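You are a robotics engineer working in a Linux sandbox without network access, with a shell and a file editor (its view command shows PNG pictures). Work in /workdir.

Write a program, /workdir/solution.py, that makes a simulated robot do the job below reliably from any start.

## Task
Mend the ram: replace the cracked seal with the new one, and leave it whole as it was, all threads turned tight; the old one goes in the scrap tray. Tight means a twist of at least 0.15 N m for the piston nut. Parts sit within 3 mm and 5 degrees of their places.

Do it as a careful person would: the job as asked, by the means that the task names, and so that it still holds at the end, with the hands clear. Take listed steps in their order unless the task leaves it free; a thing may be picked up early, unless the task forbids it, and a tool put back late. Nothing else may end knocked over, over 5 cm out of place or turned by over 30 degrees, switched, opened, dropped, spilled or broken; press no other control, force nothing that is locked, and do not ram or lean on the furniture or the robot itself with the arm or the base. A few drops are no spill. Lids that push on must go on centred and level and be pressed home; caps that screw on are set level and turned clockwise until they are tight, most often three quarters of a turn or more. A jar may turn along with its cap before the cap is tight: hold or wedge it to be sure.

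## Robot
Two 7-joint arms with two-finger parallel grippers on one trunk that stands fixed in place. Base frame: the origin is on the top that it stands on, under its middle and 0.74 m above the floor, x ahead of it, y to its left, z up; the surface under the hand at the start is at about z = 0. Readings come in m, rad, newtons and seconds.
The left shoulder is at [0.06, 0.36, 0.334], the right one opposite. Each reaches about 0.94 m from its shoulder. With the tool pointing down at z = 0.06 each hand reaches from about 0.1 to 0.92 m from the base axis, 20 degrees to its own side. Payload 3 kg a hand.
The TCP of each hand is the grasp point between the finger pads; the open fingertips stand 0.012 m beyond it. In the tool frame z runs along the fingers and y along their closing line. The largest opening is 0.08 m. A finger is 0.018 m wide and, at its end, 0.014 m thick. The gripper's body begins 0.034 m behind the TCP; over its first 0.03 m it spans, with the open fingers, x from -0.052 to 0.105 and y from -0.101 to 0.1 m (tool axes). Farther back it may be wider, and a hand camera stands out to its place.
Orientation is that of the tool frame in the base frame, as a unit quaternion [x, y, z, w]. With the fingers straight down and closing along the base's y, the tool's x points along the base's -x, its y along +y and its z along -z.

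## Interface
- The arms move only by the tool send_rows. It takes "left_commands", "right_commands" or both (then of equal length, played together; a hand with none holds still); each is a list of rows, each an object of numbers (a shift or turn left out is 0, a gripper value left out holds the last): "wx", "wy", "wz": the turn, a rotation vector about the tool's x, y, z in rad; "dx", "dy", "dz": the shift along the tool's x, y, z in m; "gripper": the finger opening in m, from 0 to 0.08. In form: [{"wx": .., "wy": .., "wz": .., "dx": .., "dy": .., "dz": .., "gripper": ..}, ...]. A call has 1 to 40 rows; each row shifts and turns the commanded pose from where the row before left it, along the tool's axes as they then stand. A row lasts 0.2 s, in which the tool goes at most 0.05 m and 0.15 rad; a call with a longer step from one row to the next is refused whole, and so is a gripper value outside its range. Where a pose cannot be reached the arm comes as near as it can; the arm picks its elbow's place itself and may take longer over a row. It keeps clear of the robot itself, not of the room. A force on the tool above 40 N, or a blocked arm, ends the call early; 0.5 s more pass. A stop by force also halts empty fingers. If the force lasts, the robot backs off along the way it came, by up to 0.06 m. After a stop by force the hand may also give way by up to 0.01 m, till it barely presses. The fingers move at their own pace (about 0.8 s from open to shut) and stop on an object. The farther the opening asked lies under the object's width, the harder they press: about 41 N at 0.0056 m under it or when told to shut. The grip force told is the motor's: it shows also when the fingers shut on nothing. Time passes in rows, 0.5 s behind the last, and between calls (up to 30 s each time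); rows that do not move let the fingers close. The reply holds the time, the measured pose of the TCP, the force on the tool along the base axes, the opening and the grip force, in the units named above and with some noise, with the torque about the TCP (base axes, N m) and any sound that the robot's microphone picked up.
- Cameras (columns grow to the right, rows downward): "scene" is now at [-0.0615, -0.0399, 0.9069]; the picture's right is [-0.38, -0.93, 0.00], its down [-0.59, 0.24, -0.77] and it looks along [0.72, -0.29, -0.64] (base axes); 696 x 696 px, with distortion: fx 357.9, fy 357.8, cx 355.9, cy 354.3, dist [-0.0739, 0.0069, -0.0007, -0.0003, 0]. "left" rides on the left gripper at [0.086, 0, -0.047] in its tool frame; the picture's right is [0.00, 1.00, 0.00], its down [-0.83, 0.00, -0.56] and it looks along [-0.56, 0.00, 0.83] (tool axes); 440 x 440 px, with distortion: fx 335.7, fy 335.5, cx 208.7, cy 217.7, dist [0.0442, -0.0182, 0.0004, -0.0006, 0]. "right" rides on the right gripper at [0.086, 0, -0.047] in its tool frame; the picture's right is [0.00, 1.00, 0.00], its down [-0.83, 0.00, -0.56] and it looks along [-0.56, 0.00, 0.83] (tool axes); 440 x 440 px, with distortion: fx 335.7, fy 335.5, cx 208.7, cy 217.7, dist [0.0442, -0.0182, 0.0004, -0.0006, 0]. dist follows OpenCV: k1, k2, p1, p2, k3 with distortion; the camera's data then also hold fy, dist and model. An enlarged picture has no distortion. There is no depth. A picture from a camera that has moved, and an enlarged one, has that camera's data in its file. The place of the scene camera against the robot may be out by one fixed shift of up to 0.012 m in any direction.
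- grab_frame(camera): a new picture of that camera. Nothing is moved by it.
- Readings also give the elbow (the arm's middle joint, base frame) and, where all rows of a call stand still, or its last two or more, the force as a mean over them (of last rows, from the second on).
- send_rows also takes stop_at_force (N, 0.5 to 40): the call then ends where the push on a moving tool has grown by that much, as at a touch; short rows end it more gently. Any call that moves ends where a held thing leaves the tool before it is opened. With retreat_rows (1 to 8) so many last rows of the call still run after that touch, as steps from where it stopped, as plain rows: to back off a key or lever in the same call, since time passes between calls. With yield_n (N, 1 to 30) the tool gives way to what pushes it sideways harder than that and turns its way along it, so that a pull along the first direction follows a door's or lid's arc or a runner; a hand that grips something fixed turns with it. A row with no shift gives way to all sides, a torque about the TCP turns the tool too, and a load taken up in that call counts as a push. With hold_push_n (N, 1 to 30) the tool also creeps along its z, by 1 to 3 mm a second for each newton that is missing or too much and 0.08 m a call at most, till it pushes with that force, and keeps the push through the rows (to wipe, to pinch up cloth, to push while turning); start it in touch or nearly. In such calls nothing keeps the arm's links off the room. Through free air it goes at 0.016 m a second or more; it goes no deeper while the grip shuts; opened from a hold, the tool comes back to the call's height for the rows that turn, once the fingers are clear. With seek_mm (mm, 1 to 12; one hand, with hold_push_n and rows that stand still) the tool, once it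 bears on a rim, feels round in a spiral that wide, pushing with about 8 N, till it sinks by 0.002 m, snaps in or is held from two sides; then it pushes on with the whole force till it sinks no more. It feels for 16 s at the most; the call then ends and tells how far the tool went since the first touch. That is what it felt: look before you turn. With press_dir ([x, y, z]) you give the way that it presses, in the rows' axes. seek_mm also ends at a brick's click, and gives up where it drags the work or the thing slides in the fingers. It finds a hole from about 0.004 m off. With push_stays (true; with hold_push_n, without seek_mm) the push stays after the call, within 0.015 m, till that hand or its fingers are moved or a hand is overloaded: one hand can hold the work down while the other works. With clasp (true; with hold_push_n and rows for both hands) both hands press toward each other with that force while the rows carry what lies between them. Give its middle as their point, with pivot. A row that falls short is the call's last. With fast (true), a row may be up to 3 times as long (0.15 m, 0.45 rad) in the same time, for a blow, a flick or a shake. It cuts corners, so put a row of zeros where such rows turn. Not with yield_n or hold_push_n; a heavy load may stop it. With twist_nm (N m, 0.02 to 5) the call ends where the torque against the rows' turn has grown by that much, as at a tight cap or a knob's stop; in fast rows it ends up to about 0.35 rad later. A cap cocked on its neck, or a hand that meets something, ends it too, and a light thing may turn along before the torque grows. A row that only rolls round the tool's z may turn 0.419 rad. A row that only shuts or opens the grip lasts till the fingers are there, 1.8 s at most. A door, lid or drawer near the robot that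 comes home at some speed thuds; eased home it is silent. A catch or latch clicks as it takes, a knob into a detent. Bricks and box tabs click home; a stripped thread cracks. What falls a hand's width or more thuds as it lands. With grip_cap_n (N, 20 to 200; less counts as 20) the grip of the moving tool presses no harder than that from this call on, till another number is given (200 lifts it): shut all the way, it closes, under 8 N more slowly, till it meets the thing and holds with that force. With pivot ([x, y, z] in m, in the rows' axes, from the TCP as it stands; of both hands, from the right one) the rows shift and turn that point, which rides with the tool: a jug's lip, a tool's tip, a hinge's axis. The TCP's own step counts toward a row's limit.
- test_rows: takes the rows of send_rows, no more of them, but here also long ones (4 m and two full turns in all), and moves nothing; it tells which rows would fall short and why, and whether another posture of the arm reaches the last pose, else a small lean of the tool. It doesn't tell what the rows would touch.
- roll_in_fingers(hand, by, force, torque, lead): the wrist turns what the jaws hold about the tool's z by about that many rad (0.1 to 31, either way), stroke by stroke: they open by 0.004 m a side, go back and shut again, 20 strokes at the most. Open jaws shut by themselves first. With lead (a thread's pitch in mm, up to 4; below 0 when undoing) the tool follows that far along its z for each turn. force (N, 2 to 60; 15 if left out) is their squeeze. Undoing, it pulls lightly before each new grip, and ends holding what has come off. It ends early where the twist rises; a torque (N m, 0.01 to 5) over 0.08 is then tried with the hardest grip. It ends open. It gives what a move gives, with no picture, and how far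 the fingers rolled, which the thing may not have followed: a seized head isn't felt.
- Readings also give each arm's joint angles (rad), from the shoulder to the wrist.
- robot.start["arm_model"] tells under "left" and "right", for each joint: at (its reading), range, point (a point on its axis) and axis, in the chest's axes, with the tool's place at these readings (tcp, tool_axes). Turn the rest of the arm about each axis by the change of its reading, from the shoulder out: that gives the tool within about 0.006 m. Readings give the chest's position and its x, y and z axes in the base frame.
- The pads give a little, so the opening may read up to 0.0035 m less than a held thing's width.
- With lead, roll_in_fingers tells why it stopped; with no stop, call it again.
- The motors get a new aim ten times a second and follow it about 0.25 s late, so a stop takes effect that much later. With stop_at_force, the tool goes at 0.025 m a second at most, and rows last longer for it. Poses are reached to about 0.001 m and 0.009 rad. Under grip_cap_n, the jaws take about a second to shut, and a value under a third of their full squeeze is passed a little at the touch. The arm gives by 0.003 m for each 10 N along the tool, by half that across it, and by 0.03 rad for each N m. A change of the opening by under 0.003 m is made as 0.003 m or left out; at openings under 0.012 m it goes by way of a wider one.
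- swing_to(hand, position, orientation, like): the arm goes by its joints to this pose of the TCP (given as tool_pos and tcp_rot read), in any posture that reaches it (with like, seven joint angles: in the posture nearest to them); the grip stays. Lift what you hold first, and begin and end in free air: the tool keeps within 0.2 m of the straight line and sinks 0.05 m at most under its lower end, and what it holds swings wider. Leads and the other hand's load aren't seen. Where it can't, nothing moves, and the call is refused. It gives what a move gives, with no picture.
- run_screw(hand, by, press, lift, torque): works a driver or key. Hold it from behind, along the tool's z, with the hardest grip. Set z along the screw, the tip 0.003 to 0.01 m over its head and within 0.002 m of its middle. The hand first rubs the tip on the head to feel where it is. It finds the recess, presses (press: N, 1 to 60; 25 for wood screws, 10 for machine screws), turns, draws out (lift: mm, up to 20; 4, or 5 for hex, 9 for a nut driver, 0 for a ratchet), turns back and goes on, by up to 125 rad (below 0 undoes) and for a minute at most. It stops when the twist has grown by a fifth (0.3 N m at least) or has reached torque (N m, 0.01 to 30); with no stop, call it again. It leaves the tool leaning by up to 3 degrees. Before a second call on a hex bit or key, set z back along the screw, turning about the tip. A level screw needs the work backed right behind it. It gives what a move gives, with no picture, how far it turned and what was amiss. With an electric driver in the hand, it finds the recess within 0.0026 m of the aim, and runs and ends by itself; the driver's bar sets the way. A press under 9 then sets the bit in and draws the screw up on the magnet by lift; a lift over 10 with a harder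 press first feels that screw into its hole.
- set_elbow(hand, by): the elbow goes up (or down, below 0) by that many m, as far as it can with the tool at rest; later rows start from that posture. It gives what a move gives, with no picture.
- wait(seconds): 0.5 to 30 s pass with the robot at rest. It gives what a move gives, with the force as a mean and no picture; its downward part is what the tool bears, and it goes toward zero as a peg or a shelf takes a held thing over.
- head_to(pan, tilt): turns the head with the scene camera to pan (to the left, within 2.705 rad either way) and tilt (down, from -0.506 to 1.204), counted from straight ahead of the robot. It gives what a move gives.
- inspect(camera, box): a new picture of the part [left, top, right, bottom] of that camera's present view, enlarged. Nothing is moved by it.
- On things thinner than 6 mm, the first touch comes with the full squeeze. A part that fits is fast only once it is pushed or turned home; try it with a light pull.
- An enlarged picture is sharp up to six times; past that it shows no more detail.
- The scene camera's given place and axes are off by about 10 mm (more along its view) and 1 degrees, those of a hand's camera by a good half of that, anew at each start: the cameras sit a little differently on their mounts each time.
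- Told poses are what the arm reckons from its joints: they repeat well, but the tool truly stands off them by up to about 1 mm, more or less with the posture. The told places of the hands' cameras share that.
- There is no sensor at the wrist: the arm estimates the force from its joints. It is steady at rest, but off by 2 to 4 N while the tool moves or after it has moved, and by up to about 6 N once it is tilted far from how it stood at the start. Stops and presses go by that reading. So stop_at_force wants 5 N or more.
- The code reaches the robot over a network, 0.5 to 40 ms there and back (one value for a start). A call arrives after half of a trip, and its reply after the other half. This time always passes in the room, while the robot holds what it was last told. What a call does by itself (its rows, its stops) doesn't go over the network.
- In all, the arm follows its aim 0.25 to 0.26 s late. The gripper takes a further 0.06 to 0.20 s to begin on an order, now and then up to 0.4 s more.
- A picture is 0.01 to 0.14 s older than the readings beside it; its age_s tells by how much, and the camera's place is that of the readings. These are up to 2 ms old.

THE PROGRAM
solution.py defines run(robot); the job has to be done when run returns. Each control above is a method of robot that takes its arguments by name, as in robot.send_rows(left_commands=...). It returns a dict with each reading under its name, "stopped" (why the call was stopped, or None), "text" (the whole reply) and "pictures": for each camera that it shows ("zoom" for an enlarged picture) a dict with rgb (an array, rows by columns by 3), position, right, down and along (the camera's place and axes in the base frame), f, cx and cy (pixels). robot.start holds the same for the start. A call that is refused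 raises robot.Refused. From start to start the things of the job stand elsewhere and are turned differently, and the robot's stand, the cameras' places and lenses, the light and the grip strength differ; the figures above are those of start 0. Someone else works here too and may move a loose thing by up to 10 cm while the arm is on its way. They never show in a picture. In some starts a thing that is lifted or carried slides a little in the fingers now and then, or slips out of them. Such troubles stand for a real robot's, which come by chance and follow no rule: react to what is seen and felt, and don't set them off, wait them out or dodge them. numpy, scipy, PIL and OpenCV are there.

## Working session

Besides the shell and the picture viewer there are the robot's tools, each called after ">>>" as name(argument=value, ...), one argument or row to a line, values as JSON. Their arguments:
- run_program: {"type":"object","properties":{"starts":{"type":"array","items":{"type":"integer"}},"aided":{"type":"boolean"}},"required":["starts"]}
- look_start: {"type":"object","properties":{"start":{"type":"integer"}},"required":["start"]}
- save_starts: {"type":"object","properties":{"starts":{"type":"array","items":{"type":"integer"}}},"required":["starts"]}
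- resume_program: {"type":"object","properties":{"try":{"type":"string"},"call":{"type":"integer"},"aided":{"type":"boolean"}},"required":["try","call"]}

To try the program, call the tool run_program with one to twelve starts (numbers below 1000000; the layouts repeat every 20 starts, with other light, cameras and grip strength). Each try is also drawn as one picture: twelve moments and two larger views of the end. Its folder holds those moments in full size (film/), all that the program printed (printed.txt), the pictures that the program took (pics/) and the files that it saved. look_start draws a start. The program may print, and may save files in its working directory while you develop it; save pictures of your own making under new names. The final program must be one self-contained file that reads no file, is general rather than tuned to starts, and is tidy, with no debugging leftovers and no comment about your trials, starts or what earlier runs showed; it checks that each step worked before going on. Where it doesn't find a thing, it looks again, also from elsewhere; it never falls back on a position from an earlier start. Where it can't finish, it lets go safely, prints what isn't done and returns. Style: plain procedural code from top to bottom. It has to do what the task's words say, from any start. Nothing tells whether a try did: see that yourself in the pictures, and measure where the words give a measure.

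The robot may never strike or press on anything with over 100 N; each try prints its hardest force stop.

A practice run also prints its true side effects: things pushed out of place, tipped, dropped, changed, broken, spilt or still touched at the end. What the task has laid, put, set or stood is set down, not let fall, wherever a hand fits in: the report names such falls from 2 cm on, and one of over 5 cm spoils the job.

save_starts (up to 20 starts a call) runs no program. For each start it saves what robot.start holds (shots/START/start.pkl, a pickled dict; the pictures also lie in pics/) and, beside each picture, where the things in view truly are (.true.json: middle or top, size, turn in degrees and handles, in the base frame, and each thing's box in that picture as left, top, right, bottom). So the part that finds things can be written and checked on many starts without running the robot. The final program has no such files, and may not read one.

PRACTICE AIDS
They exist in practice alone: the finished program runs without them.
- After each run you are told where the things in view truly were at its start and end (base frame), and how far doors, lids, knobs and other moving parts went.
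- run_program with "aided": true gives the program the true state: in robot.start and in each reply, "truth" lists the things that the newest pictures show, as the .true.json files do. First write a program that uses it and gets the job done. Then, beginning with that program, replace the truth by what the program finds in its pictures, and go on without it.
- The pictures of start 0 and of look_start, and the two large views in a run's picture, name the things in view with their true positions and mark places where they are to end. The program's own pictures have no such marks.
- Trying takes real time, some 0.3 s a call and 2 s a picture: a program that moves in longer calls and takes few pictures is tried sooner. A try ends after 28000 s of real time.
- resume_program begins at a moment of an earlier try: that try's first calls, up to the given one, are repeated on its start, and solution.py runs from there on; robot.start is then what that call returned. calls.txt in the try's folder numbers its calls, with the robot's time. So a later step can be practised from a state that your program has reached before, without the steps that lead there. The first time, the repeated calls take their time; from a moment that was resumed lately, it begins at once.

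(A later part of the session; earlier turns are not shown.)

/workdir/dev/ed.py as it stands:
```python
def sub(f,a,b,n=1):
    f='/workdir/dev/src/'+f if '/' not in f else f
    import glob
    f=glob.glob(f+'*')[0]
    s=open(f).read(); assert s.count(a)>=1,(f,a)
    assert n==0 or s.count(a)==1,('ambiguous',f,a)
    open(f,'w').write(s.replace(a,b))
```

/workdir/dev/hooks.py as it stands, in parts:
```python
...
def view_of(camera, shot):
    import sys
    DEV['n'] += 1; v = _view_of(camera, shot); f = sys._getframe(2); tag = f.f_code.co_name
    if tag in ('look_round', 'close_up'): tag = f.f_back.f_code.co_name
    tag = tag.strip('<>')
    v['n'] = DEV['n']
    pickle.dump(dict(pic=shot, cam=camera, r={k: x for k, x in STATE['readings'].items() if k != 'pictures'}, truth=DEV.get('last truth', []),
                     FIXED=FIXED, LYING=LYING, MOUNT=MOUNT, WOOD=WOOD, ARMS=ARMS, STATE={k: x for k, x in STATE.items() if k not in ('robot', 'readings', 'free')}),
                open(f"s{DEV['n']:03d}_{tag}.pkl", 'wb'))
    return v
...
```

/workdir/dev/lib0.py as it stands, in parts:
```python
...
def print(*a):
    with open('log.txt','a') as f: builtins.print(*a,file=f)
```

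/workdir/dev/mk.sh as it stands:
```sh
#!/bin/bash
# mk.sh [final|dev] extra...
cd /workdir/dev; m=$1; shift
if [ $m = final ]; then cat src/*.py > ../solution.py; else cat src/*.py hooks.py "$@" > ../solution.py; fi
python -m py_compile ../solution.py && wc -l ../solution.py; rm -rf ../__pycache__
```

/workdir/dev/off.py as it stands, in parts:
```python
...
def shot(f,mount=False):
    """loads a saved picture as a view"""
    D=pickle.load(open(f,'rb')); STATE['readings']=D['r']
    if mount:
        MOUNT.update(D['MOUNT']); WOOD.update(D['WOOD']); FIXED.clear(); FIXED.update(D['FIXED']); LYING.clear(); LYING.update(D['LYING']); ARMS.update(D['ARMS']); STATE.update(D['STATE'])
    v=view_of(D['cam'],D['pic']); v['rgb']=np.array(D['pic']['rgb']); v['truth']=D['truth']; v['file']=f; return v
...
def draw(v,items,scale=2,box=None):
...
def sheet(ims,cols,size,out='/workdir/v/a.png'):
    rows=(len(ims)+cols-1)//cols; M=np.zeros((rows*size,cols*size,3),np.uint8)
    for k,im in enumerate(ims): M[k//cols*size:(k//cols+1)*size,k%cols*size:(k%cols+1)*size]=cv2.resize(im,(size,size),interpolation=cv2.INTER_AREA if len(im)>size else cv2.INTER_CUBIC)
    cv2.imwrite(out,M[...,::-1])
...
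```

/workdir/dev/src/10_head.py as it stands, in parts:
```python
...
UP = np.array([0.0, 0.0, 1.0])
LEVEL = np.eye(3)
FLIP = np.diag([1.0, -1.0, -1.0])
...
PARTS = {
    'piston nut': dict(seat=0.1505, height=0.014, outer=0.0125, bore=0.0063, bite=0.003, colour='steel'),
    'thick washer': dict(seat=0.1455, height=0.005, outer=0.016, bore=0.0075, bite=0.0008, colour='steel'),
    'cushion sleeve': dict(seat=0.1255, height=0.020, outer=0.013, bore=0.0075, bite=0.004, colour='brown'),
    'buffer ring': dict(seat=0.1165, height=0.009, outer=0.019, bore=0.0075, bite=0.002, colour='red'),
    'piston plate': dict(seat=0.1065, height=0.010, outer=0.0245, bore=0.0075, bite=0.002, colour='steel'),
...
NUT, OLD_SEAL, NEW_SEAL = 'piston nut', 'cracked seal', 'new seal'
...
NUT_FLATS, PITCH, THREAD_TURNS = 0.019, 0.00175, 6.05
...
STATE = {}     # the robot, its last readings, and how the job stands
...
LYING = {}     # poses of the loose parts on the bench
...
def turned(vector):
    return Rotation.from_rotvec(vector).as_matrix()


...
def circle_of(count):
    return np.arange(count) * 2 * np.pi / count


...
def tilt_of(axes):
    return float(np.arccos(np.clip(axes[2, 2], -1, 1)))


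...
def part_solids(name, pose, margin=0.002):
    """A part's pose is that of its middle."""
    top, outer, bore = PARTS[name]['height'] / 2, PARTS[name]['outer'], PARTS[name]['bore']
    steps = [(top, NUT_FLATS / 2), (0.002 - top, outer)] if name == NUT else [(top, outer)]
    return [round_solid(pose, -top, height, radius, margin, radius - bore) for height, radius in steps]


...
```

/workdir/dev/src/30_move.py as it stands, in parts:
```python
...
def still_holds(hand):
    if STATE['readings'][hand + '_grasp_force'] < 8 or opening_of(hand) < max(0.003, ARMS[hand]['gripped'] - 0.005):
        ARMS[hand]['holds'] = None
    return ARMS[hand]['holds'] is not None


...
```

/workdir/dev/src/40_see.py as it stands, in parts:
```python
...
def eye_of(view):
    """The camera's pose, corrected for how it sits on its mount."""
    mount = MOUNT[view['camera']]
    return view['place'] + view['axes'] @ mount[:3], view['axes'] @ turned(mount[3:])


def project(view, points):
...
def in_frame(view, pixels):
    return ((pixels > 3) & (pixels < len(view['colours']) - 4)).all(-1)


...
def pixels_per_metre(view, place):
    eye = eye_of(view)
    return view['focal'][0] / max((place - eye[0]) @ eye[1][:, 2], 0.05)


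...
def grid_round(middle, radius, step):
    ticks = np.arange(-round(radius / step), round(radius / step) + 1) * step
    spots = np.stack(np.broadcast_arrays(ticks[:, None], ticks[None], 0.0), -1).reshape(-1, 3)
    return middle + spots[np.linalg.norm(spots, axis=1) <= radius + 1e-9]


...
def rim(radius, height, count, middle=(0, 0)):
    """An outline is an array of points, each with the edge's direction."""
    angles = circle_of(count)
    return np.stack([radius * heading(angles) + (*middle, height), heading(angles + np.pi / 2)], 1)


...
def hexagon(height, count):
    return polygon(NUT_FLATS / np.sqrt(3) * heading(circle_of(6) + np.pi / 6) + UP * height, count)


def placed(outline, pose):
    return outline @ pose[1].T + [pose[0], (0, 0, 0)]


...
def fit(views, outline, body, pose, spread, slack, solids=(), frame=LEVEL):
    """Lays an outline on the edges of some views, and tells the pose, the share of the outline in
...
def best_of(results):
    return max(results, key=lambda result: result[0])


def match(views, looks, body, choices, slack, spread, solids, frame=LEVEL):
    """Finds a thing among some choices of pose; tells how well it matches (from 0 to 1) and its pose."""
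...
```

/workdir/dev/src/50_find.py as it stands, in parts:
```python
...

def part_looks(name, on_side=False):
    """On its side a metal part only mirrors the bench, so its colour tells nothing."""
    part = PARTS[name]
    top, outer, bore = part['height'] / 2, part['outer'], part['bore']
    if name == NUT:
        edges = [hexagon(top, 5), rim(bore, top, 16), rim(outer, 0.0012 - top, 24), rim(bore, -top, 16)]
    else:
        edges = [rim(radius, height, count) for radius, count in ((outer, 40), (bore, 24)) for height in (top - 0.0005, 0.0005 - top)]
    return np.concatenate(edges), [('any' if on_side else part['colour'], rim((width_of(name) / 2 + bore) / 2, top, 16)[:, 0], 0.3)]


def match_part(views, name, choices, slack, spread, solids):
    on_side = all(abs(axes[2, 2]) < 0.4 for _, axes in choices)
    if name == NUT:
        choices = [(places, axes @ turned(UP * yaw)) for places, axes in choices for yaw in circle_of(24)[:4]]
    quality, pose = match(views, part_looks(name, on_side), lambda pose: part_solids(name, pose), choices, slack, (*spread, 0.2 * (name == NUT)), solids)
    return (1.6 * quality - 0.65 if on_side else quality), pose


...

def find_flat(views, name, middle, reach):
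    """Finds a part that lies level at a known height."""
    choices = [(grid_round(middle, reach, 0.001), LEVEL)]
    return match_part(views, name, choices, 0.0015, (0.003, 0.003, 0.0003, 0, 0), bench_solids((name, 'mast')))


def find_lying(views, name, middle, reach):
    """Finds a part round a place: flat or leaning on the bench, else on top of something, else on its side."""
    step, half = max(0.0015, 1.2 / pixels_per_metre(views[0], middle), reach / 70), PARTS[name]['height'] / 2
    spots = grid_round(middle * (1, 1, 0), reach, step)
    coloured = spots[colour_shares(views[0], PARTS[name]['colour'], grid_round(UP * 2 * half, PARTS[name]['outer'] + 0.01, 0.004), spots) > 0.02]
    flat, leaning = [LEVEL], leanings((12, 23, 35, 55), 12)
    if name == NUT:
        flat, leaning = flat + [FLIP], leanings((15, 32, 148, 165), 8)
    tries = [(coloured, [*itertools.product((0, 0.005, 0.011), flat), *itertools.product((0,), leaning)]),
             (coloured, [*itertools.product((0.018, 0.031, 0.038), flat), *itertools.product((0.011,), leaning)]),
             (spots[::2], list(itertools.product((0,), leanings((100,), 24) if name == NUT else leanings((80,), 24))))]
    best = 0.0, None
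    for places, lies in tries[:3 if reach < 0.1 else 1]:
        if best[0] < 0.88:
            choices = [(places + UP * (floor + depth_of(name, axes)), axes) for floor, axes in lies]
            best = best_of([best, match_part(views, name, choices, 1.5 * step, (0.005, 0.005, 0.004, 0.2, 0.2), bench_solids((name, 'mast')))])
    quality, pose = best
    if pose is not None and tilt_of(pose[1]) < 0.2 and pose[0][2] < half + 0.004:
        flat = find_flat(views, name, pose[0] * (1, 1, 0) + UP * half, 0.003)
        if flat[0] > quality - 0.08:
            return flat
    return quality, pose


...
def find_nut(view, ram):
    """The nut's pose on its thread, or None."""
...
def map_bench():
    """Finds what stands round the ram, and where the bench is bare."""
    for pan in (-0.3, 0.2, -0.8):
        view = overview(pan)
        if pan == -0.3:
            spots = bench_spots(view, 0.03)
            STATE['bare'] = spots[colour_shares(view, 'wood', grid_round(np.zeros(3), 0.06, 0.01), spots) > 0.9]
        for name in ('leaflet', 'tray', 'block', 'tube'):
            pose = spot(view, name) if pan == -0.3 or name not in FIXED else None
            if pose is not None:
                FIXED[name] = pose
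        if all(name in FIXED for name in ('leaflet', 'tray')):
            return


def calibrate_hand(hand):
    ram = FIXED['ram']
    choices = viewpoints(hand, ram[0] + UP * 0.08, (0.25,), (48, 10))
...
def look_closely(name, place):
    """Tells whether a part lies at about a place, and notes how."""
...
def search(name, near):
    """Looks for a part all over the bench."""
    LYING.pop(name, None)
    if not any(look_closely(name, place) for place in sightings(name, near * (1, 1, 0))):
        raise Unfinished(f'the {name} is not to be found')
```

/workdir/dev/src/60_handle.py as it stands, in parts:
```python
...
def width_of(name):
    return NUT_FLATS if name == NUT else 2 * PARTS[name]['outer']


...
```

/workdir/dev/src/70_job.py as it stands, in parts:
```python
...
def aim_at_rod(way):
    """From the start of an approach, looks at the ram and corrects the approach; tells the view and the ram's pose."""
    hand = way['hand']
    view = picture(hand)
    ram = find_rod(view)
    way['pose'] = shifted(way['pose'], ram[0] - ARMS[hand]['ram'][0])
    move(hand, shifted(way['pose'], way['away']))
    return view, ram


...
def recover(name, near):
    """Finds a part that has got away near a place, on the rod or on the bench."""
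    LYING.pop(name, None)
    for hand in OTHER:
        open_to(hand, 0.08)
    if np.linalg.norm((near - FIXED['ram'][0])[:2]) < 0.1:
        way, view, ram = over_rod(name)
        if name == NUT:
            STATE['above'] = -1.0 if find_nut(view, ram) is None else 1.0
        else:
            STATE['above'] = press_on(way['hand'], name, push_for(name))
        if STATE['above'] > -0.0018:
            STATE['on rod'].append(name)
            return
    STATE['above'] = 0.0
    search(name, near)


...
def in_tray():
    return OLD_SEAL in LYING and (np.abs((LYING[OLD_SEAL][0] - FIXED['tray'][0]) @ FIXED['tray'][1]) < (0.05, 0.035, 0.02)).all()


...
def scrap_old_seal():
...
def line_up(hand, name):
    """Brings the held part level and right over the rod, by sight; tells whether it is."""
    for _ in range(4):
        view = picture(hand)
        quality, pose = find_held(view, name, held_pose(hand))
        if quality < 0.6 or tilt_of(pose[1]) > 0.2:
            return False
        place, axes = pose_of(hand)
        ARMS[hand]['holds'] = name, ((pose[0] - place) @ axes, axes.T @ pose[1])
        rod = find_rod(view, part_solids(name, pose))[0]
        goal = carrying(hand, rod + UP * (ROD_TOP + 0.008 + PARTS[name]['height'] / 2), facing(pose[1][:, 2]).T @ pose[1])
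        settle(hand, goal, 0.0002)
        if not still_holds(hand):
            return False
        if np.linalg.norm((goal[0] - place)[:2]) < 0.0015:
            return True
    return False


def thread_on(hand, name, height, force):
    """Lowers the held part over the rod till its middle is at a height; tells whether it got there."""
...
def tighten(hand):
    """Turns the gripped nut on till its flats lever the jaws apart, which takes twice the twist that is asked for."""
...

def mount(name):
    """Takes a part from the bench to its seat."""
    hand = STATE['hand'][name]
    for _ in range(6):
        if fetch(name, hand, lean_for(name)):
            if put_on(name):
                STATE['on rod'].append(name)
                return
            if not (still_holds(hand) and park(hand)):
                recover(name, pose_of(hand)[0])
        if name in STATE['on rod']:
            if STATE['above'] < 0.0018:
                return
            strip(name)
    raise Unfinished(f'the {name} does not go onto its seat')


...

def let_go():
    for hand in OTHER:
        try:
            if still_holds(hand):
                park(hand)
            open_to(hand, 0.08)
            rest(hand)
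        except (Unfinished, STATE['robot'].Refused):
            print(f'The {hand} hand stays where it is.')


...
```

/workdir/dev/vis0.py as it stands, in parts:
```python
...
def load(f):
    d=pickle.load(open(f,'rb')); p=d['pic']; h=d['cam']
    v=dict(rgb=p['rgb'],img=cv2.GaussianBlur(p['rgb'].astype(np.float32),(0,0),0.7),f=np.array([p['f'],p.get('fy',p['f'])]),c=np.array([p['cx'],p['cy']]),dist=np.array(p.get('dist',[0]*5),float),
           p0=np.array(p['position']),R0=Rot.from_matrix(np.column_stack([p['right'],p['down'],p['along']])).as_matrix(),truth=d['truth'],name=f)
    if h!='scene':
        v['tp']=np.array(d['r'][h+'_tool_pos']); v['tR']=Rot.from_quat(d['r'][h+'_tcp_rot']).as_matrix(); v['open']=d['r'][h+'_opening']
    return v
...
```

```bash
cd /workdir && cat dev/off.py dev/x_truth.py dev/ed.py dev/lg.sh && cat dev/t7.py && ls dev runs && nproc && free -g
```

```text
"""offline helpers: load the sources, build a world from the truth"""
import glob,json,pickle,time,sys
for f in sorted(glob.glob('/workdir/dev/src/*.py')): exec(compile(open(f).read(),f,'exec'))
np.set_printoptions(precision=3,suppress=True,linewidth=220)
def world(i):
    st=pickle.load(open(f'/workdir/shots/{i}/start.pkl','rb'))
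    for h in OTHER: load_arm(h,st)
    d={}
    for c in ('scene','left','right'):
        for t in json.load(open(f'/workdir/shots/{i}/pics/000_{c}.true.json'))['things']: d[t['name']]=t
    FIXED.clear(); LYING.clear(); STATE['on rod']=[NUT]+RINGS+[OLD_SEAL]
    P=lambda t:(np.array(t.get('centre',t.get('top')))*[1,1,0],turned(UP*np.radians(t['yaw'])))
    FIXED['ram']=P(d['piston nut']); FIXED['tray']=P(d['ram scrap']); c,R=P(d['leaflet']); FIXED['leaflet']=(c-R@[0,0.0965,0],R)
    if 'seal block' in d: FIXED['block']=P(d['seal block'])
    LYING[NEW_SEAL]=(np.array(d['new seal']['centre']),LEVEL)
    return d

def shot(f,mount=False):
    """loads a saved picture as a view"""
    D=pickle.load(open(f,'rb')); STATE['readings']=D['r']
    if mount:
        MOUNT.update(D['MOUNT']); WOOD.update(D['WOOD']); FIXED.clear(); FIXED.update(D['FIXED']); LYING.clear(); LYING.update(D['LYING']); ARMS.update(D['ARMS']); STATE.update(D['STATE'])
    v=view_of(D['cam'],D['pic']); v['rgb']=np.array(D['pic']['rgb']); v['truth']=D['truth']; v['file']=f; return v
def truth(i):
    d={}
    for f in sorted(glob.glob(f'/workdir/ds/{i}/s*.pkl')):
        for t in pickle.load(open(f,'rb'))['truth']: d[t['name']]=t
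    return d
def TP(t,z=0): return np.array(t.get('centre',t.get('top')))*[1,1,z],turned(UP*np.radians(t['yaw']))
def draw(v,items,scale=2,box=None):
    im=cv2.resize(v['rgb'],None,fx=scale,fy=scale,interpolation=cv2.INTER_CUBIC)
    for k,it in enumerate(items):
        pts=it[:,0] if it.ndim==3 else it
        for p in project(v,pts): cv2.circle(im,tuple(int(round(x*16)) for x in (p+0.5)*scale-0.5),16,[(0,255,0),(255,0,255),(0,255,255),(255,255,0),(255,0,0)][k%5],-1,cv2.LINE_AA,4)
    if box is not None:
        c=((project(v,box[0])+0.5)*scale).astype(int); h=int(box[1]*pixels_per_metre(v,box[0])*scale)
        im=cv2.copyMakeBorder(im,h,h,h,h,cv2.BORDER_CONSTANT); c=np.clip(c,0,len(im)-2*h); im=im[c[1]:c[1]+2*h,c[0]:c[0]+2*h]
    return im
def sheet(ims,cols,size,out='/workdir/v/a.png'):
    rows=(len(ims)+cols-1)//cols; M=np.zeros((rows*size,cols*size,3),np.uint8)
    for k,im in enumerate(ims): M[k//cols*size:(k//cols+1)*size,k%cols*size:(k%cols+1)*size]=cv2.resize(im,(size,size),interpolation=cv2.INTER_AREA if len(im)>size else cv2.INTER_CUBIC)
    cv2.imwrite(out,M[...,::-1])
def fresh():
    for c in ('scene','left','right'): MOUNT[c]=np.zeros(6)

def setup(i):
    world(i); LYING.clear(); M,F,W,P=pickle.load(open(f'/workdir/dev/cal{i}.pkl','rb')); MOUNT.update(M); FIXED.update(F); WOOD.update(W)
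    v=shot(sorted(glob.glob(f'/workdir/ds/{i}/s*.pkl'))[0])
    for h in OTHER: ARMS[h]['ram']=P[h]
    spots=bench_spots(v,0.03); STATE['bare']=spots[colour_shares(v,'wood',grid_round(np.zeros(3),0.06,0.01),spots)>0.9]
    LYING[NEW_SEAL]=pickle.load(open(f'/workdir/dev/seal{i}.pkl','rb')); STATE['hand']={}
    return v
def deg(w): return '%s %.1f az%.0f l%.0f'%(w['hand'][0],w['cost'],np.degrees(bearing(w['pose'][1][:,0])),np.degrees(np.arccos(-w['pose'][1][2,2])))

def from_truth(robot, i=None):
    STATE.update({'robot': robot, 'readings': robot.start, 'on rod': [NUT, *RINGS, OLD_SEAL], 'hand': {}})
    MOUNT.update({camera: np.zeros(6) for camera in ('scene', *OTHER)})
    for hand in OTHER: load_arm(hand, robot.start)
    d = {t['name']: t for t in robot.start['truth']}
    P = lambda t: (np.array(t.get('centre', t.get('top'))) * [1, 1, 0], turned(UP * np.radians(t['yaw'])))
    FIXED['ram'] = P(d['piston nut']); FIXED['tray'] = P(d['ram scrap']); c, R = P(d['leaflet']); FIXED['leaflet'] = (c - R @ [0, 0.0965, 0], R)
    for h in OTHER: ARMS[h]['ram'] = FIXED['ram']
def sub(f,a,b,n=1):
    f='/workdir/dev/src/'+f if '/' not in f else f
    import glob
    f=glob.glob(f+'*')[0]
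    s=open(f).read(); assert s.count(a)>=1,(f,a)
    assert n==0 or s.count(a)==1,('ambiguous',f,a)
    open(f,'w').write(s.replace(a,b))
#!/bin/bash
# lg.sh run from-regex [lines] [width]
awk -v p="$2" 'f||$0~p{f=1;print}' /workdir/runs/$1/log.txt | grep -v 'swing .*0.1153\|swing .*0.1154' | sed -e 's/; the commanded pose now.*//; s/the force on the tool changed by as much as was asked/force/; s/  */ /g' | head -${3:-60} | cut -c1-${4:-200}
exec(open('/workdir/dev/off.py').read())
def close_up(place,radius,view):
    return Z if in_frame(Z,project(Z,place+0.08*heading(circle_of(8)))).all() else view
def err(p,tp,per): return None if p is None else (np.round((p[0]-tp[0])[:2]*1000,1).tolist(),round(float(np.degrees(wrapped(bearing(p[1][:,0])-bearing(tp[1][:,0]),per))),1))
ims=[]
_s=sight; Q=[]
def sight(v,n,*a):
    r=_s(v,n,*a); Q.append(n[0]+f'{r[0]:.2f}'[1:]); return r
for i in range(20):
    world(i); FIXED.clear(); LYING.clear(); fresh(); T=truth(i); t0=time.time()
    V=[shot(f) for f in sorted(glob.glob(f'ds/{i}/s*.pkl'))]; v,Z=V[:2]; learn_wood(v,np.array([0.35,-0.1,0]))
    tp=TP(T['piston nut']); p=spot(v,'ram'); e0=err(p,tp,np.pi); p=calibrate([Z],p,0.03); e1=err(p,tp,np.pi); FIXED['ram']=p
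    learn_wood(V[2],p[0]); learn_wood(V[7],p[0]); P={h:calibrate(vs,p,0.03) for h,vs in (('right',V[2:6]),('left',V[7:11]))}
    FIXED['ram']=calibrate([Z],P['right'],0.0003)
    c,R=TP(T['leaflet']); TT={'leaflet':((c-R@[0,0.0965,0],R),2*np.pi),'tray':(TP(T['scrap tray']),np.pi),'block':(TP(T['seal block']),2*np.pi)}
    out=[]
    for n in ('leaflet','tray','block','tube'):
        q=spot(v,n)
        if q is not None: FIXED[n]=q
        out.append(err(q,*TT[n]) if n in TT else (q and np.round(q[0][:2],2).tolist()))
    print(i,e0,e1,[err(x,tp,np.pi) for x in P.values()],'|',*out,round(time.time()-t0),*Q); Q.clear()
    ims.append(draw(v,[placed(looks_of(n)[0],q) for n,q in FIXED.items()],2,(FIXED['ram'][0],0.55)))
    pickle.dump((MOUNT,FIXED,WOOD,P),open(f'dev/cal{i}.pkl','wb'))
sheet(ims,5,400)
dev:
ba.py
ba_data.pkl
ba_mounts.pkl
cal0.pkl
cal1.pkl
cal10.pkl
cal11.pkl
cal12.pkl
cal13.pkl
cal14.pkl
cal15.pkl
cal16.pkl
cal17.pkl
cal18.pkl
cal19.pkl
cal2.pkl
cal3.pkl
cal4.pkl
cal5.pkl
cal6.pkl
cal7.pkl
cal8.pkl
cal9.pkl
calbak
e1.py
e2.py
e3.py
e4.py
e5.py
e6.py
e7.py
e8.py
ed.py
hooks.py
kin.py
lg.sh
lib0.py
lib1.py
mk.sh
off.py
seal0.pkl
seal1.pkl
seal10.pkl
seal11.pkl
seal12.pkl
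seal13.pkl
seal14.pkl
seal15.pkl
seal16.pkl
seal17.pkl
seal18.pkl
seal19.pkl
seal2.pkl
seal3.pkl
seal4.pkl
seal5.pkl
seal6.pkl
seal7.pkl
seal8.pkl
seal9.pkl
sl.sh
src
src_022
t1.py
t10.py
t11.py
t12.py
t13.py
t14.py
t15.py
t16.py
t17.py
t18.py
t2.py
t20.py
t21.py
t22.py
t3.py
t4.py
t5.py
t6.py
t7.py
t8.py
t9.py
vis0.py
x_nut.py
x_truth.py

runs:
002_start1
003_start18
004_start0
005_start0
006_start0
007_start0
008_start2
009_start0
010_start0
011_start0
012_start0
013_start0
014_start0
014_start4
014_start7
015_start1
015_start10
015_start11
015_start2
015_start3
015_start5
015_start6
015_start8
015_start9
016_start12
016_start13
016_start14
016_start15
016_start16
016_start17
016_start18
016_start19
017_start0
018_start0
019_start0
019_start1
019_start2
019_start4
019_start6
019_start7
020_start1
020_start2
021_start0
021_start21
021_start42
022_start0
022_start1
022_start11
022_start12
022_start14
022_start4
022_start6
022_start7
2
               total        used        free      shared  buff/cache   available
Mem:               3           0           3           0           0           3
Swap:              0           0           0
```

View /workdir/start0/pics/000_scene.png

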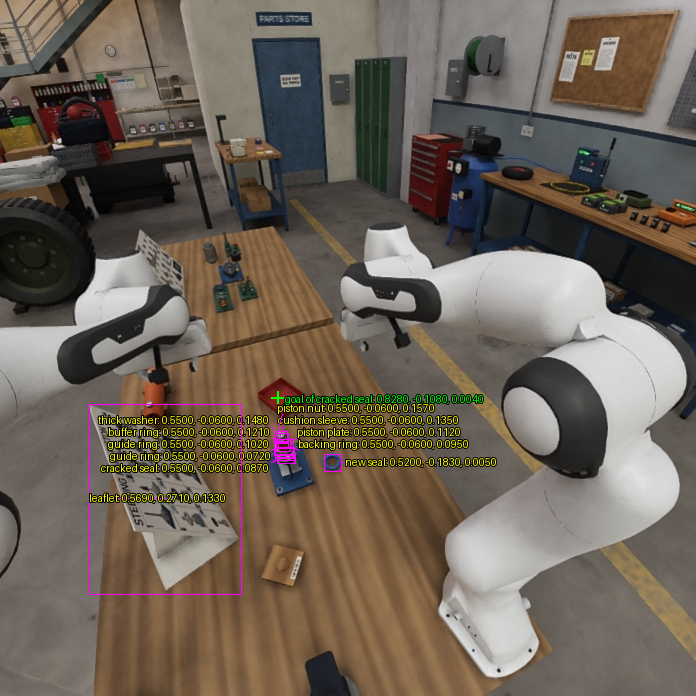

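```bash
cd /workdir && python - <<'E'
exec(open('dev/ed.py').read())
sub('/workdir/dev/off.py',"np.set_printoptions(","STATE.update({'above':0.0,'kept free':[],'random':np.random.default_rng(0)})\nnp.set_printoptions(")
sub('/workdir/dev/x_truth.py',"'hand': {}})","'hand': {}, 'above': 0.0, 'kept free': [], 'random': np.random.default_rng(0)})")
sub('/workdir/dev/hooks.py',"('robot', 'readings', 'free')","('robot', 'readings', 'first view', 'random')")
E
dev/mk.sh dev; ls runs/022_start0/*.pkl | sed 's/.*\///' | tr '\n' ' '; cat > /tmp/t.py <<'E'
exec(open('/workdir/dev/off.py').read())
import sys
ims=[]
for n in (24,25,26,27,28):
    f=glob.glob(f'runs/022_start0/s{n:03d}*')[0]; v=shot(f,True)
    T=[t for t in v['truth'] if t['name']==NUT]
    print(f,v['camera'],[(t['centre'],t.get('tilt'),t['yaw']) for t in T])
    if T:
        c=np.array(T[0]['centre']); t0=time.time(); q,p=find_lying([v],NUT,c,0.05); print(q,p and (p[0],np.degrees(tilt_of(p[1]))),time.time()-t0)
        ims.append(draw(v,[placed(part_looks(NUT)[0],p)] if p else [],6,(c,0.04))); ims.append(draw(v,[],6,(c,0.04)))
sheet(ims,4,300)
E
python /tmp/t.py
```

```text
1974 ../solution.py
s001_overview.pkl s002_spot.pkl s003_find_ram.pkl s004_overview.pkl s005_spot.pkl s006_spot.pkl s007_calibrate_hand.pkl s008_calibrate_hand.pkl s009_calibrate_hand.pkl s010_calibrate_hand.pkl s011_calibrate_hand.pkl s012_calibrate_hand.pkl s013_calibrate_hand.pkl s014_calibrate_hand.pkl s015_overview.pkl s016_survey.pkl s017_overview.pkl s018_spot.pkl s019_spot.pkl s020_overview.pkl s021_search.pkl s022_views_of.pkl s023_views_of.pkl s024_aim_at_rod.pkl s025_overview.pkl s026_search.pkl s027_search.pkl s028_search.pkl s029_search.pkl s030_search.pkl s031_search.pkl s032_search.pkl s033_search.pkl s034_search.pkl s035_search.pkl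 s036_search.pkl s037_search.pkl s038_search.pkl s039_search.pkl s040_search.pkl s041_search.pkl s042_search.pkl s043_search.pkl s044_search.pkl s045_search.pkl s046_views_of.pkl s047_views_of.pkl s048_aim_at_rod.pkl s049_set_down.pkl s050_aim_at_rod.pkl s051_aim_at_rod.pkl s052_aim_at_rod.pkl s053_set_down.pkl s054_aim_at_rod.pkl s055_set_down.pkl s056_aim_at_rod.pkl s057_set_down.pkl s058_aim_at_rod.pkl s059_set_down.pkl s060_aim_at_rod.pkl s061_set_down.pkl s062_aim_at_rod.pkl s063_set_down.pkl s064_pick.pkl s065_over_tray.pkl s066_set_down.pkl s067_pick.pkl s068_overview.pkl s069_search.pkl s070_views_of.pkl s071_views_of.pkl s072_pick.pkl s073_overview.pkl s074_search.pkl s075_views_of.pkl s076_views_of.pkl s077_pick.pkl s078_line_up.pkl s079_aim_at_rod.pkl s080_aim_at_rod.pkl s081_set_down.pkl s082_overview.pkl s083_search.pkl s084_search.pkl s085_search.pkl s086_search.pkl s087_search.pkl s088_search.pkl s089_search.pkl s090_search.pkl s091_search.pkl s092_search.pkl s093_search.pkl s094_search.pkl s095_search.pkl s096_search.pkl s097_search.pkl s098_search.pkl s099_search.pkl s100_search.pkl s101_search.pkl s102_views_of.pkl s103_views_of.pkl s104_views_of.pkl s105_views_of.pkl s106_views_of.pkl s107_views_of.pkl s108_views_of.pkl s109_views_of.pkl s110_views_of.pkl s111_views_of.pkl s112_views_of.pkl s113_views_of.pkl s114_views_of.pkl s115_views_of.pkl s116_views_of.pkl s117_views_of.pkl s118_views_of.pkl s119_views_of.pkl s120_views_of.pkl s121_views_of.pkl s122_views_of.pkl s123_views_of.pkl s124_views_of.pkl runs/022_start0/s024_aim_at_rod.pkl left [([0.55, -0.06, 0.157], 0, 0.0)]
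0.27821811409883723 (array([ 0.58 , -0.052,  0.025]), np.float64(1.8739550890817125)) 14.787804365158081
runs/022_start0/s025_overview.pkl scene []
runs/022_start0/s026_search.pkl scene []
runs/022_start0/s027_search.pkl scene []
runs/022_start0/s028_search.pkl scene []
```

```bash
cd /workdir && cat > /tmp/t.py <<'E'
exec(open('/workdir/dev/off.py').read())
ims=[]
c=np.array([0.66,0.06,0.007])
for f in sorted(glob.glob('runs/022_start0/s0[2-6]*')):
    v=shot(f,True)
    if v['n' if 0 else 'camera'] and in_frame(v,project(v,c)) and pixels_per_metre(v,c)>900 and int(f.split('/s')[-1][:3])>24 and len(ims)<8:
        T=[t for t in v['truth'] if t['name']==NUT]
        t0=time.time(); q,p=find_lying([v],NUT,c,0.05); print(f[-18:],v['camera'],round(pixels_per_metre(v,c)),[(t['centre'],t.get('tilt'),t['yaw']) for t in T],round(q,2),p and (p[0],round(np.degrees(tilt_of(p[1])))),round(time.time()-t0))
        ims.append(draw(v,[placed(part_looks(NUT)[0],p)] if p else [],6,(c,0.04))); ims.append(draw(v,[],6,(c,0.04)))
sheet(ims,4,300)
E
python /tmp/t.py; grep -n 'piston nut' runs/022_start0/log.txt | head -8 | cut -c1-220
```

```text
t0/s026_search.pkl scene 1554 [] 0.73 (array([0.637, 0.074, 0.023]), 32) 5
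t0/s027_search.pkl scene 1392 [] 0.77 (array([0.648, 0.075, 0.01 ]), 167) 4
t0/s029_search.pkl scene 1690 [] 0.71 (array([0.646, 0.075, 0.013]), 32) 5
054_aim_at_rod.pkl left 1074 [] 0.87 (array([0.643, 0.07 , 0.023]), 141) 5
27:[ 108.9] strip piston nut @66
31:[ 135.3]   close_on left piston nut ([ 0.5488 -0.06    0.1575] tilt0) -> True TRUE [0.55, -0.06, 0.157] y0.0 t0 p[ 0.5501 -0.0593  0.1653] op0.0184 F[1.5, 0.0, 0.0] 9s
41:[ 324.5]  recover piston nut [0.6616 0.0601 0.1672] @90
42:[ 326.8]   search piston nut [0.6616 0.0601 0.1672] @92
44:[ 332.7]    find_lying (#26) piston nut [0.6616 0.0601 0.    ] -> (0.0000 None) TRUE [0.55, -0.06, 0.188] y12.0 t1  10s
45:[ 332.7]    find_lying (#27) piston nut [0.4016 0.0601 0.    ] -> (0.0000 None) TRUE [0.55, -0.06, 0.188] y12.0 t1  11s
46:[ 332.7]    find_lying (#28) piston nut [ 0.6616 -0.1999  0.    ] -> (0.2357 ([ 0.5787 -0.0283  0.0125] tilt90)) TRUE [0.55, -0.06, 0.188] y12.0 t1  3s
47:[ 332.7]    find_lying (#29) piston nut [0.9216 0.0601 0.    ] -> (0.0000 None) TRUE [0.55, -0.06, 0.188] y12.0 t1  
```

View /workdir/v/a.png

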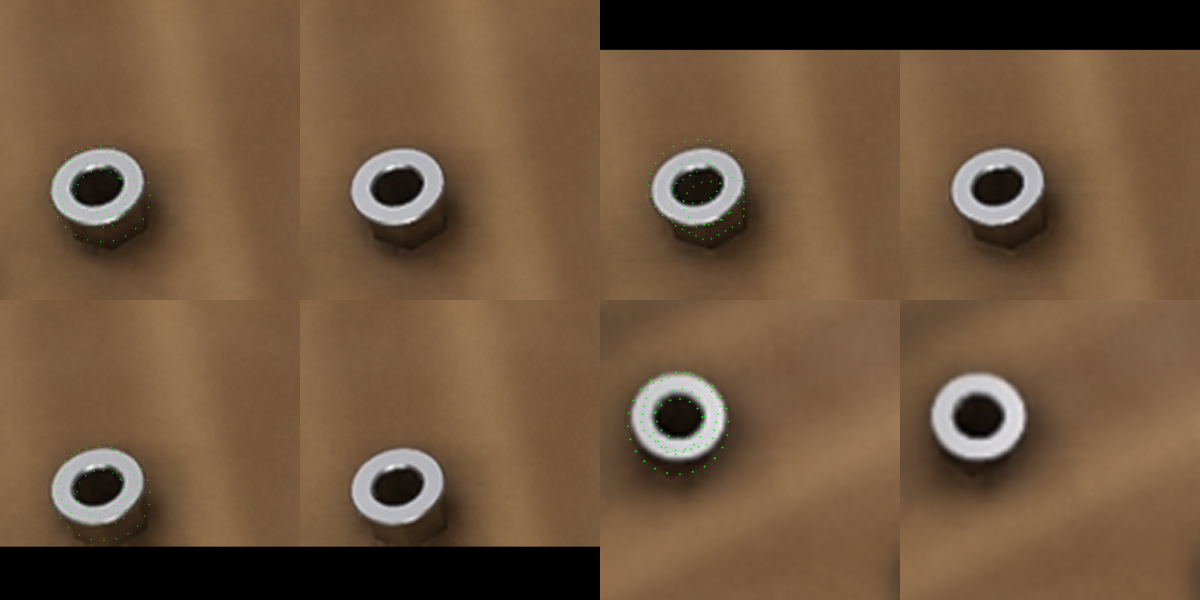

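```bash
cd /workdir && cat > /tmp/t.py <<'E'
exec(open('/workdir/dev/off.py').read())
ims=[]
for f in sorted(glob.glob('runs/022_start0/s*')):
    D=pickle.load(open(f,'rb'))
    T=[t for t in D['truth'] if t['name']==NUT]
    if T and T[0]['centre'][2]<0.1: print(f[-20:],T[0]); break
V=[shot(glob.glob(f'runs/022_start0/s{n:03d}*')[0],True) for n in (26,54)]
for r in (0.0105,0.011,0.0115,0.012,0.0125):
  for b in (0.0053,0.0058,0.0063):
    ol=np.concatenate([rim(r,0,32),rim(b,0,16)])
    p,found,seen=fit(V,ol,lambda p:[],(np.array([0.645,0.075,0.014]),LEVEL),(0.005,0.005,0.0002,0,0,0),0.004)
    print(r,b,p[0],found)
for v in V:
    p,_,_=fit([v],np.concatenate([rim(0.0115,0,32),rim(0.0058,0,16)]),lambda p:[],(np.array([0.645,0.075,0.014]),LEVEL),(0.005,0.005,0.00002,0,0,0),0.005)
    ims.append(draw(v,[placed(part_looks(NUT)[0],(p[0]-UP*0.007,FLIP))],14,(p[0],0.025)))
sheet(ims,2,600)
E
python /tmp/t.py; ls runs/022_start0 | grep -v pkl
```

```text
calls.txt
film
film.png
log.txt
pics
printed.txt
solution.pyTraceback (most recent call last):
  File "/tmp/t.py", line 4, in <module>
    D=pickle.load(open(f,'rb'))
_pickle.UnpicklingError: invalid load key, '"'.
```

View /workdir/v/a.png

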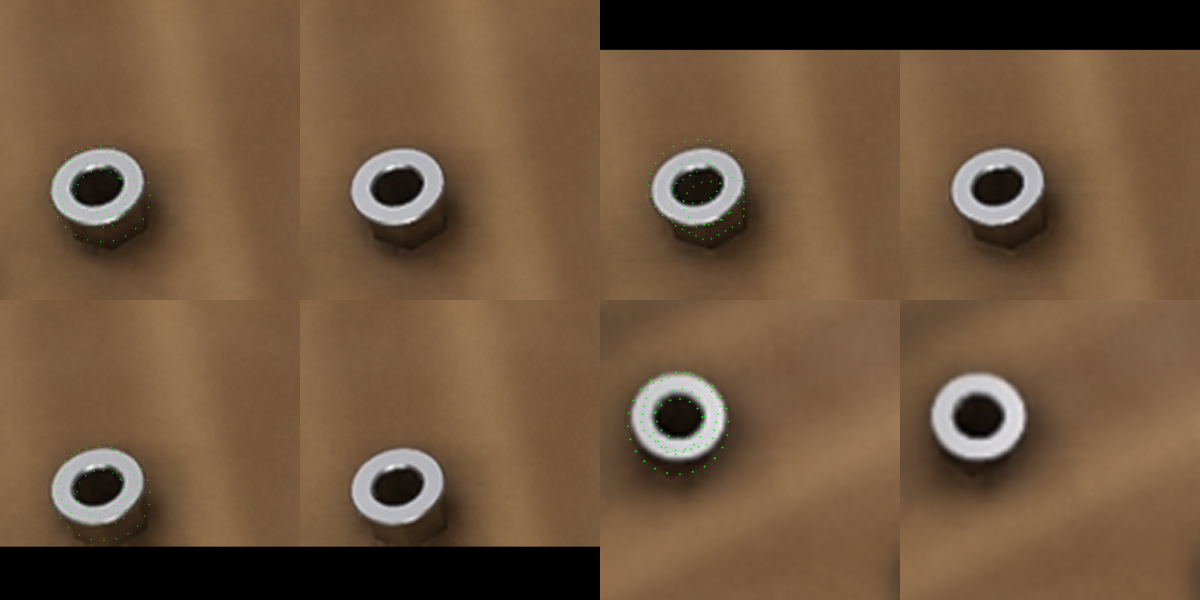

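```bash
cd /workdir && sed -i "s#022_start0/s\*'#022_start0/s*.pkl'#" /tmp/t.py && python /tmp/t.py
```

```text
0.0105 0.0053 [0.645 0.076 0.014] 0.3020833333333333
0.0105 0.0058 [0.646 0.075 0.014] 0.3020833333333333
0.0105 0.0063 [0.645 0.075 0.014] 0.3229166666666667
0.011 0.0053 [0.646 0.076 0.014] 0.4166666666666667
0.011 0.0058 [0.646 0.075 0.014] 0.375
0.011 0.0063 [0.647 0.075 0.014] 0.3020833333333333
0.0115 0.0053 [0.646 0.075 0.014] 0.5208333333333334
0.0115 0.0058 [0.646 0.075 0.014] 0.5520833333333334
0.0115 0.0063 [0.647 0.075 0.014] 0.5104166666666666
0.012 0.0053 [0.646 0.075 0.014] 0.875
0.012 0.0058 [0.646 0.075 0.014] 0.9583333333333334
0.012 0.0063 [0.647 0.075 0.014] 0.9270833333333334
0.0125 0.0053 [0.646 0.075 0.014] 0.875
0.0125 0.0058 [0.646 0.075 0.014] 0.9895833333333334
0.0125 0.0063 [0.646 0.075 0.014] 0.9791666666666666
```

View /workdir/v/a.png

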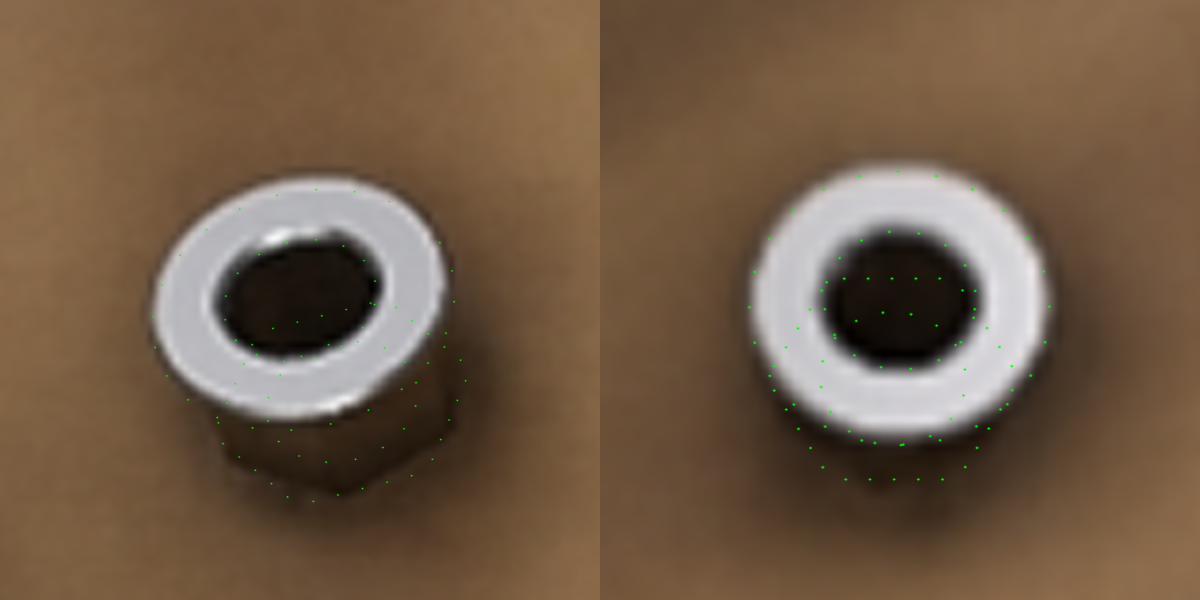

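```bash
cd /workdir && cat > /tmp/e.py <<'E'
exec(open('/workdir/dev/ed.py').read())
sub('50','''def part_looks(name, on_side=False):
    """On its side a metal part only mirrors the bench, so its colour tells nothing."""
    part = PARTS[name]
    top, outer, bore = part['height'] / 2, part['outer'], part['bore']
    if name == NUT:
        edges = [hexagon(top, 5), rim(bore, top, 16), rim(outer, 0.0012 - top, 24), rim(bore, -top, 16)]
    else:
        edges = [rim(radius, height, count) for radius, count in ((outer, 40), (bore, 24)) for height in (top - 0.0005, 0.0005 - top)]
    return np.concatenate(edges), [('any' if on_side else part['colour'], rim((width_of(name) / 2 + bore) / 2, top, 16)[:, 0], 0.3)]


def match_part(views, name, choices, slack, spread, solids):
    on_side = all(abs(axes[2, 2]) < 0.4 for _, axes in choices)
    if name == NUT:
        choices = [(places, axes @ turned(UP * yaw)) for places, axes in choices for yaw in circle_of(24)[:4]]
    quality, pose = match(views, part_looks(name, on_side), lambda pose: part_solids(name, pose), choices, slack, (*spread, 0.2 * (name == NUT)), solids)
    return (1.6 * quality - 0.65 if on_side else quality), pose
''','''def lie_of(axes):
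    return 'upright' if axes[2, 2] > 0.4 else 'upside down' if axes[2, 2] < -0.4 else 'on its side'


def part_looks(name, lie='upright'):
    """On its side a metal part only mirrors the bench, so its colour tells nothing."""
    part = PARTS[name]
    top, outer, bore = part['height'] / 2, part['outer'], part['bore']
    if name != NUT:
        edges = [rim(radius, height, count) for radius, count in ((outer, 40), (bore, 24)) for height in (top - 0.0005, 0.0005 - top)]
    elif lie == 'upside down':
        edges = [hexagon(top, 2), rim(outer, 0.0002 - top, 32), rim(bore, -top, 16)]
    else:
        edges = [hexagon(top, 5), rim(bore, top, 16), rim(outer, 0.0012 - top, 24), rim(bore, -top, 16)]
    colour = 'any' if lie == 'on its side' else part['colour']
    return np.concatenate(edges), [(colour, rim((width_of(name) / 2 + bore) / 2, top, 16)[:, 0], 0.3)]


def match_part(views, name, choices, slack, spread, solids):
    results, yaws = [], circle_of(24)[:4 if name == NUT else 1]
    for lie in sorted({lie_of(axes) for _, axes in choices}):
        alike = [(places, axes @ turned(UP * yaw)) for places, axes in choices if lie_of(axes) == lie for yaw in yaws]
        quality, pose = match(views, part_looks(name, lie), lambda pose: part_solids(name, pose), alike, slack, (*spread, 0.2 * (name == NUT)), solids)
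        results.append((1.6 * quality - 0.65 if lie == 'on its side' else quality, pose))
    return best_of(results)
''')
sub('50','''def find_flat(views, name, middle, reach):
    """Finds a part that lies level at a known height."""
    choices = [(grid_round(middle, reach, 0.001), LEVEL)]
''','''def find_flat(views, name, middle, reach, face=LEVEL):
    """Finds a part that lies level at a known height."""
    choices = [(grid_round(middle, reach, 0.001), face)]
''')
sub('50','''    if pose is not None and tilt_of(pose[1]) < 0.2 and pose[0][2] < half + 0.004:
        flat = find_flat(views, name, pose[0] * (1, 1, 0) + UP * half, 0.003)
        if flat[0] > quality - 0.08:
            return flat
    return quality, pose
''','''    if pose is not None:
        eye = eye_of(views[0])[0]
        place = eye + (pose[0] - eye) * (half - eye[2]) / (pose[0][2] - eye[2])
        level = best_of([find_flat(views, name, place, 0.006, face) for face in flat])
        if level[0] > quality - 0.06:
            return level
    return quality, pose
''')
sub('70','''    hand = way['hand']
    for strokes in (3, 1, 1, 1):''','''    hand = way['hand']
    for strokes in (3, 1, 1, 1):''')
sub('70','''        if not still_holds(hand):
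            break
        if not rise and tighten(hand):
            break
    else:
        rise = 1.0
    tight = still_holds(hand) and not rise
''','''        tight = still_holds(hand) and not rise and tighten(hand)
        if tight or not still_holds(hand):
            break
''')
sub('70','''            STATE['above'] = -1.0 if find_nut(view, ram) is None else 1.0''','''            STATE['above'] = -np.inf if find_nut(view, ram) is None else THREAD_TURNS * PITCH''')
sub('70','''            mount(name)
        print(''','''            mount(name)
        check_tray()
        print(''')
sub('70','''def let_go():''','''def check_tray():
    place = LYING.pop(OLD_SEAL)[0]
    if not look_closely(OLD_SEAL, place):
        search(OLD_SEAL, place)
    if not in_tray():
        map_bench()
    if not in_tray():
        scrap_old_seal()


def let_go():''')
E
python /tmp/e.py; cat > /tmp/t.py <<'E'
exec(open('/workdir/dev/off.py').read())
ims=[]
c=np.array([0.66,0.06,0.007])
V=[shot(glob.glob(f'runs/022_start0/s{n:03d}*')[0],True) for n in (26,27,29,54)]
for vs in [[v] for v in V]+[[V[0],V[3]]]:
    t0=time.time(); q,p=find_lying(vs,NUT,c,0.05); print(round(q,2),p and (p[0],round(np.degrees(tilt_of(p[1])))),round(time.time()-t0))
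E
python /tmp/t.py; cat dev/t9.py | head -30; grep -l 'seal{i}' dev/t*.py
```

```text
0.97 (array([0.647, 0.075, 0.007]), 180) 1
0.97 (array([0.647, 0.075, 0.007]), 180) 1
0.94 (array([0.647, 0.075, 0.007]), 180) 1
0.98 (array([0.647, 0.075, 0.007]), 180) 1
0.96 (array([0.647, 0.075, 0.007]), 180) 2
exec(open('/workdir/dev/t7.py').read().split('ims=[]')[0])
S={}
def add(n,v,pts):
    px=project(v,pts); px=px[in_frame(v,px)]
    if len(px)>3: S.setdefault((n,v['camera']=='scene'),[]).append(np.median(np.array(tones(v,sample(v['colours'],px[None])[0])),1))
for i in range(20):
    world(i); FIXED.clear(); LYING.clear(); fresh(); T=truth(i); tp=TP(T['piston nut'])
    V=[shot(f) for f in sorted(glob.glob(f'ds/{i}/s*.pkl'))]; v,Z=V[:2]; learn_wood(v,np.array([0.35,-0.1,0]))
    assert calibrate([Z],tp,0.0003) is not None
    for vs in (V[2:6],V[7:11]): calibrate(vs,tp,0.03); learn_wood(vs[0],tp[0])
    ring=lambda r,z,c=tp[0]:c+r*heading(circle_of(16))+UP*z
    for w in V:
        add('plate',w,tp[0]+looks_of('ram')[1][0][1]@tp[1].T)
        add('clamp',w,tp[0]+patch((-0.035,0.035),(-0.02,-0.01,0.01,0.02),0.038)@tp[1].T)
        if T['new seal']['tilt']<3: add('seal',w,ring(0.022,0.005,np.array(T['new seal']['centre'])))
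        p=TP(T['scrap tray']); add('tray',w,p[0]+looks_of('tray')[1][0][1]@p[1].T)
        c,R=TP(T['leaflet']); add('leaflet',w,c-R@[0,0.0965,0]+looks_of('leaflet')[1][1][1]@R.T)
        p=TP(T['seal block']); add('block',w,p[0]+patch((-0.02,0,0.02),(-0.022,0.022,0.03),0.01)@p[1].T)
        add('label',w,p[0]+patch((-0.023,-0.016,0,0.016,0.023),(-0.034,),0.01)@p[1].T)
        add('nut',w,ring(0.003,0.169)); 
        if w['camera']!='scene' and w['axes'][2,2]<-0.95:
            d=unit((eye_of(w)[0]-tp[0])*[1,1,0]); a=bearing(d)+np.linspace(-0.6,0.6,7)
            for n,r,z in (('washer',0.0143,0.1505),('buffer',0.0165,0.1255),('pplate',0.022,0.1165)): add(n,w,tp[0]+r*heading(a)+UP*z)
        add('wood',w,tp[0]+0.13*heading(circle_of(24)))
for k in sorted(S): a=np.array(S[k]); print(k,len(a),'red',np.percentile(a[:,0],(2,50,98)),'blue',np.percentile(a[:,1],(2,50,98)),'b-r',np.percentile(a[:,1]-a[:,0],(2,50,98)),'light',np.percentile(a[:,2],(2,50,98)))
dev/t11.py
dev/t12.py
dev/t14.py
```

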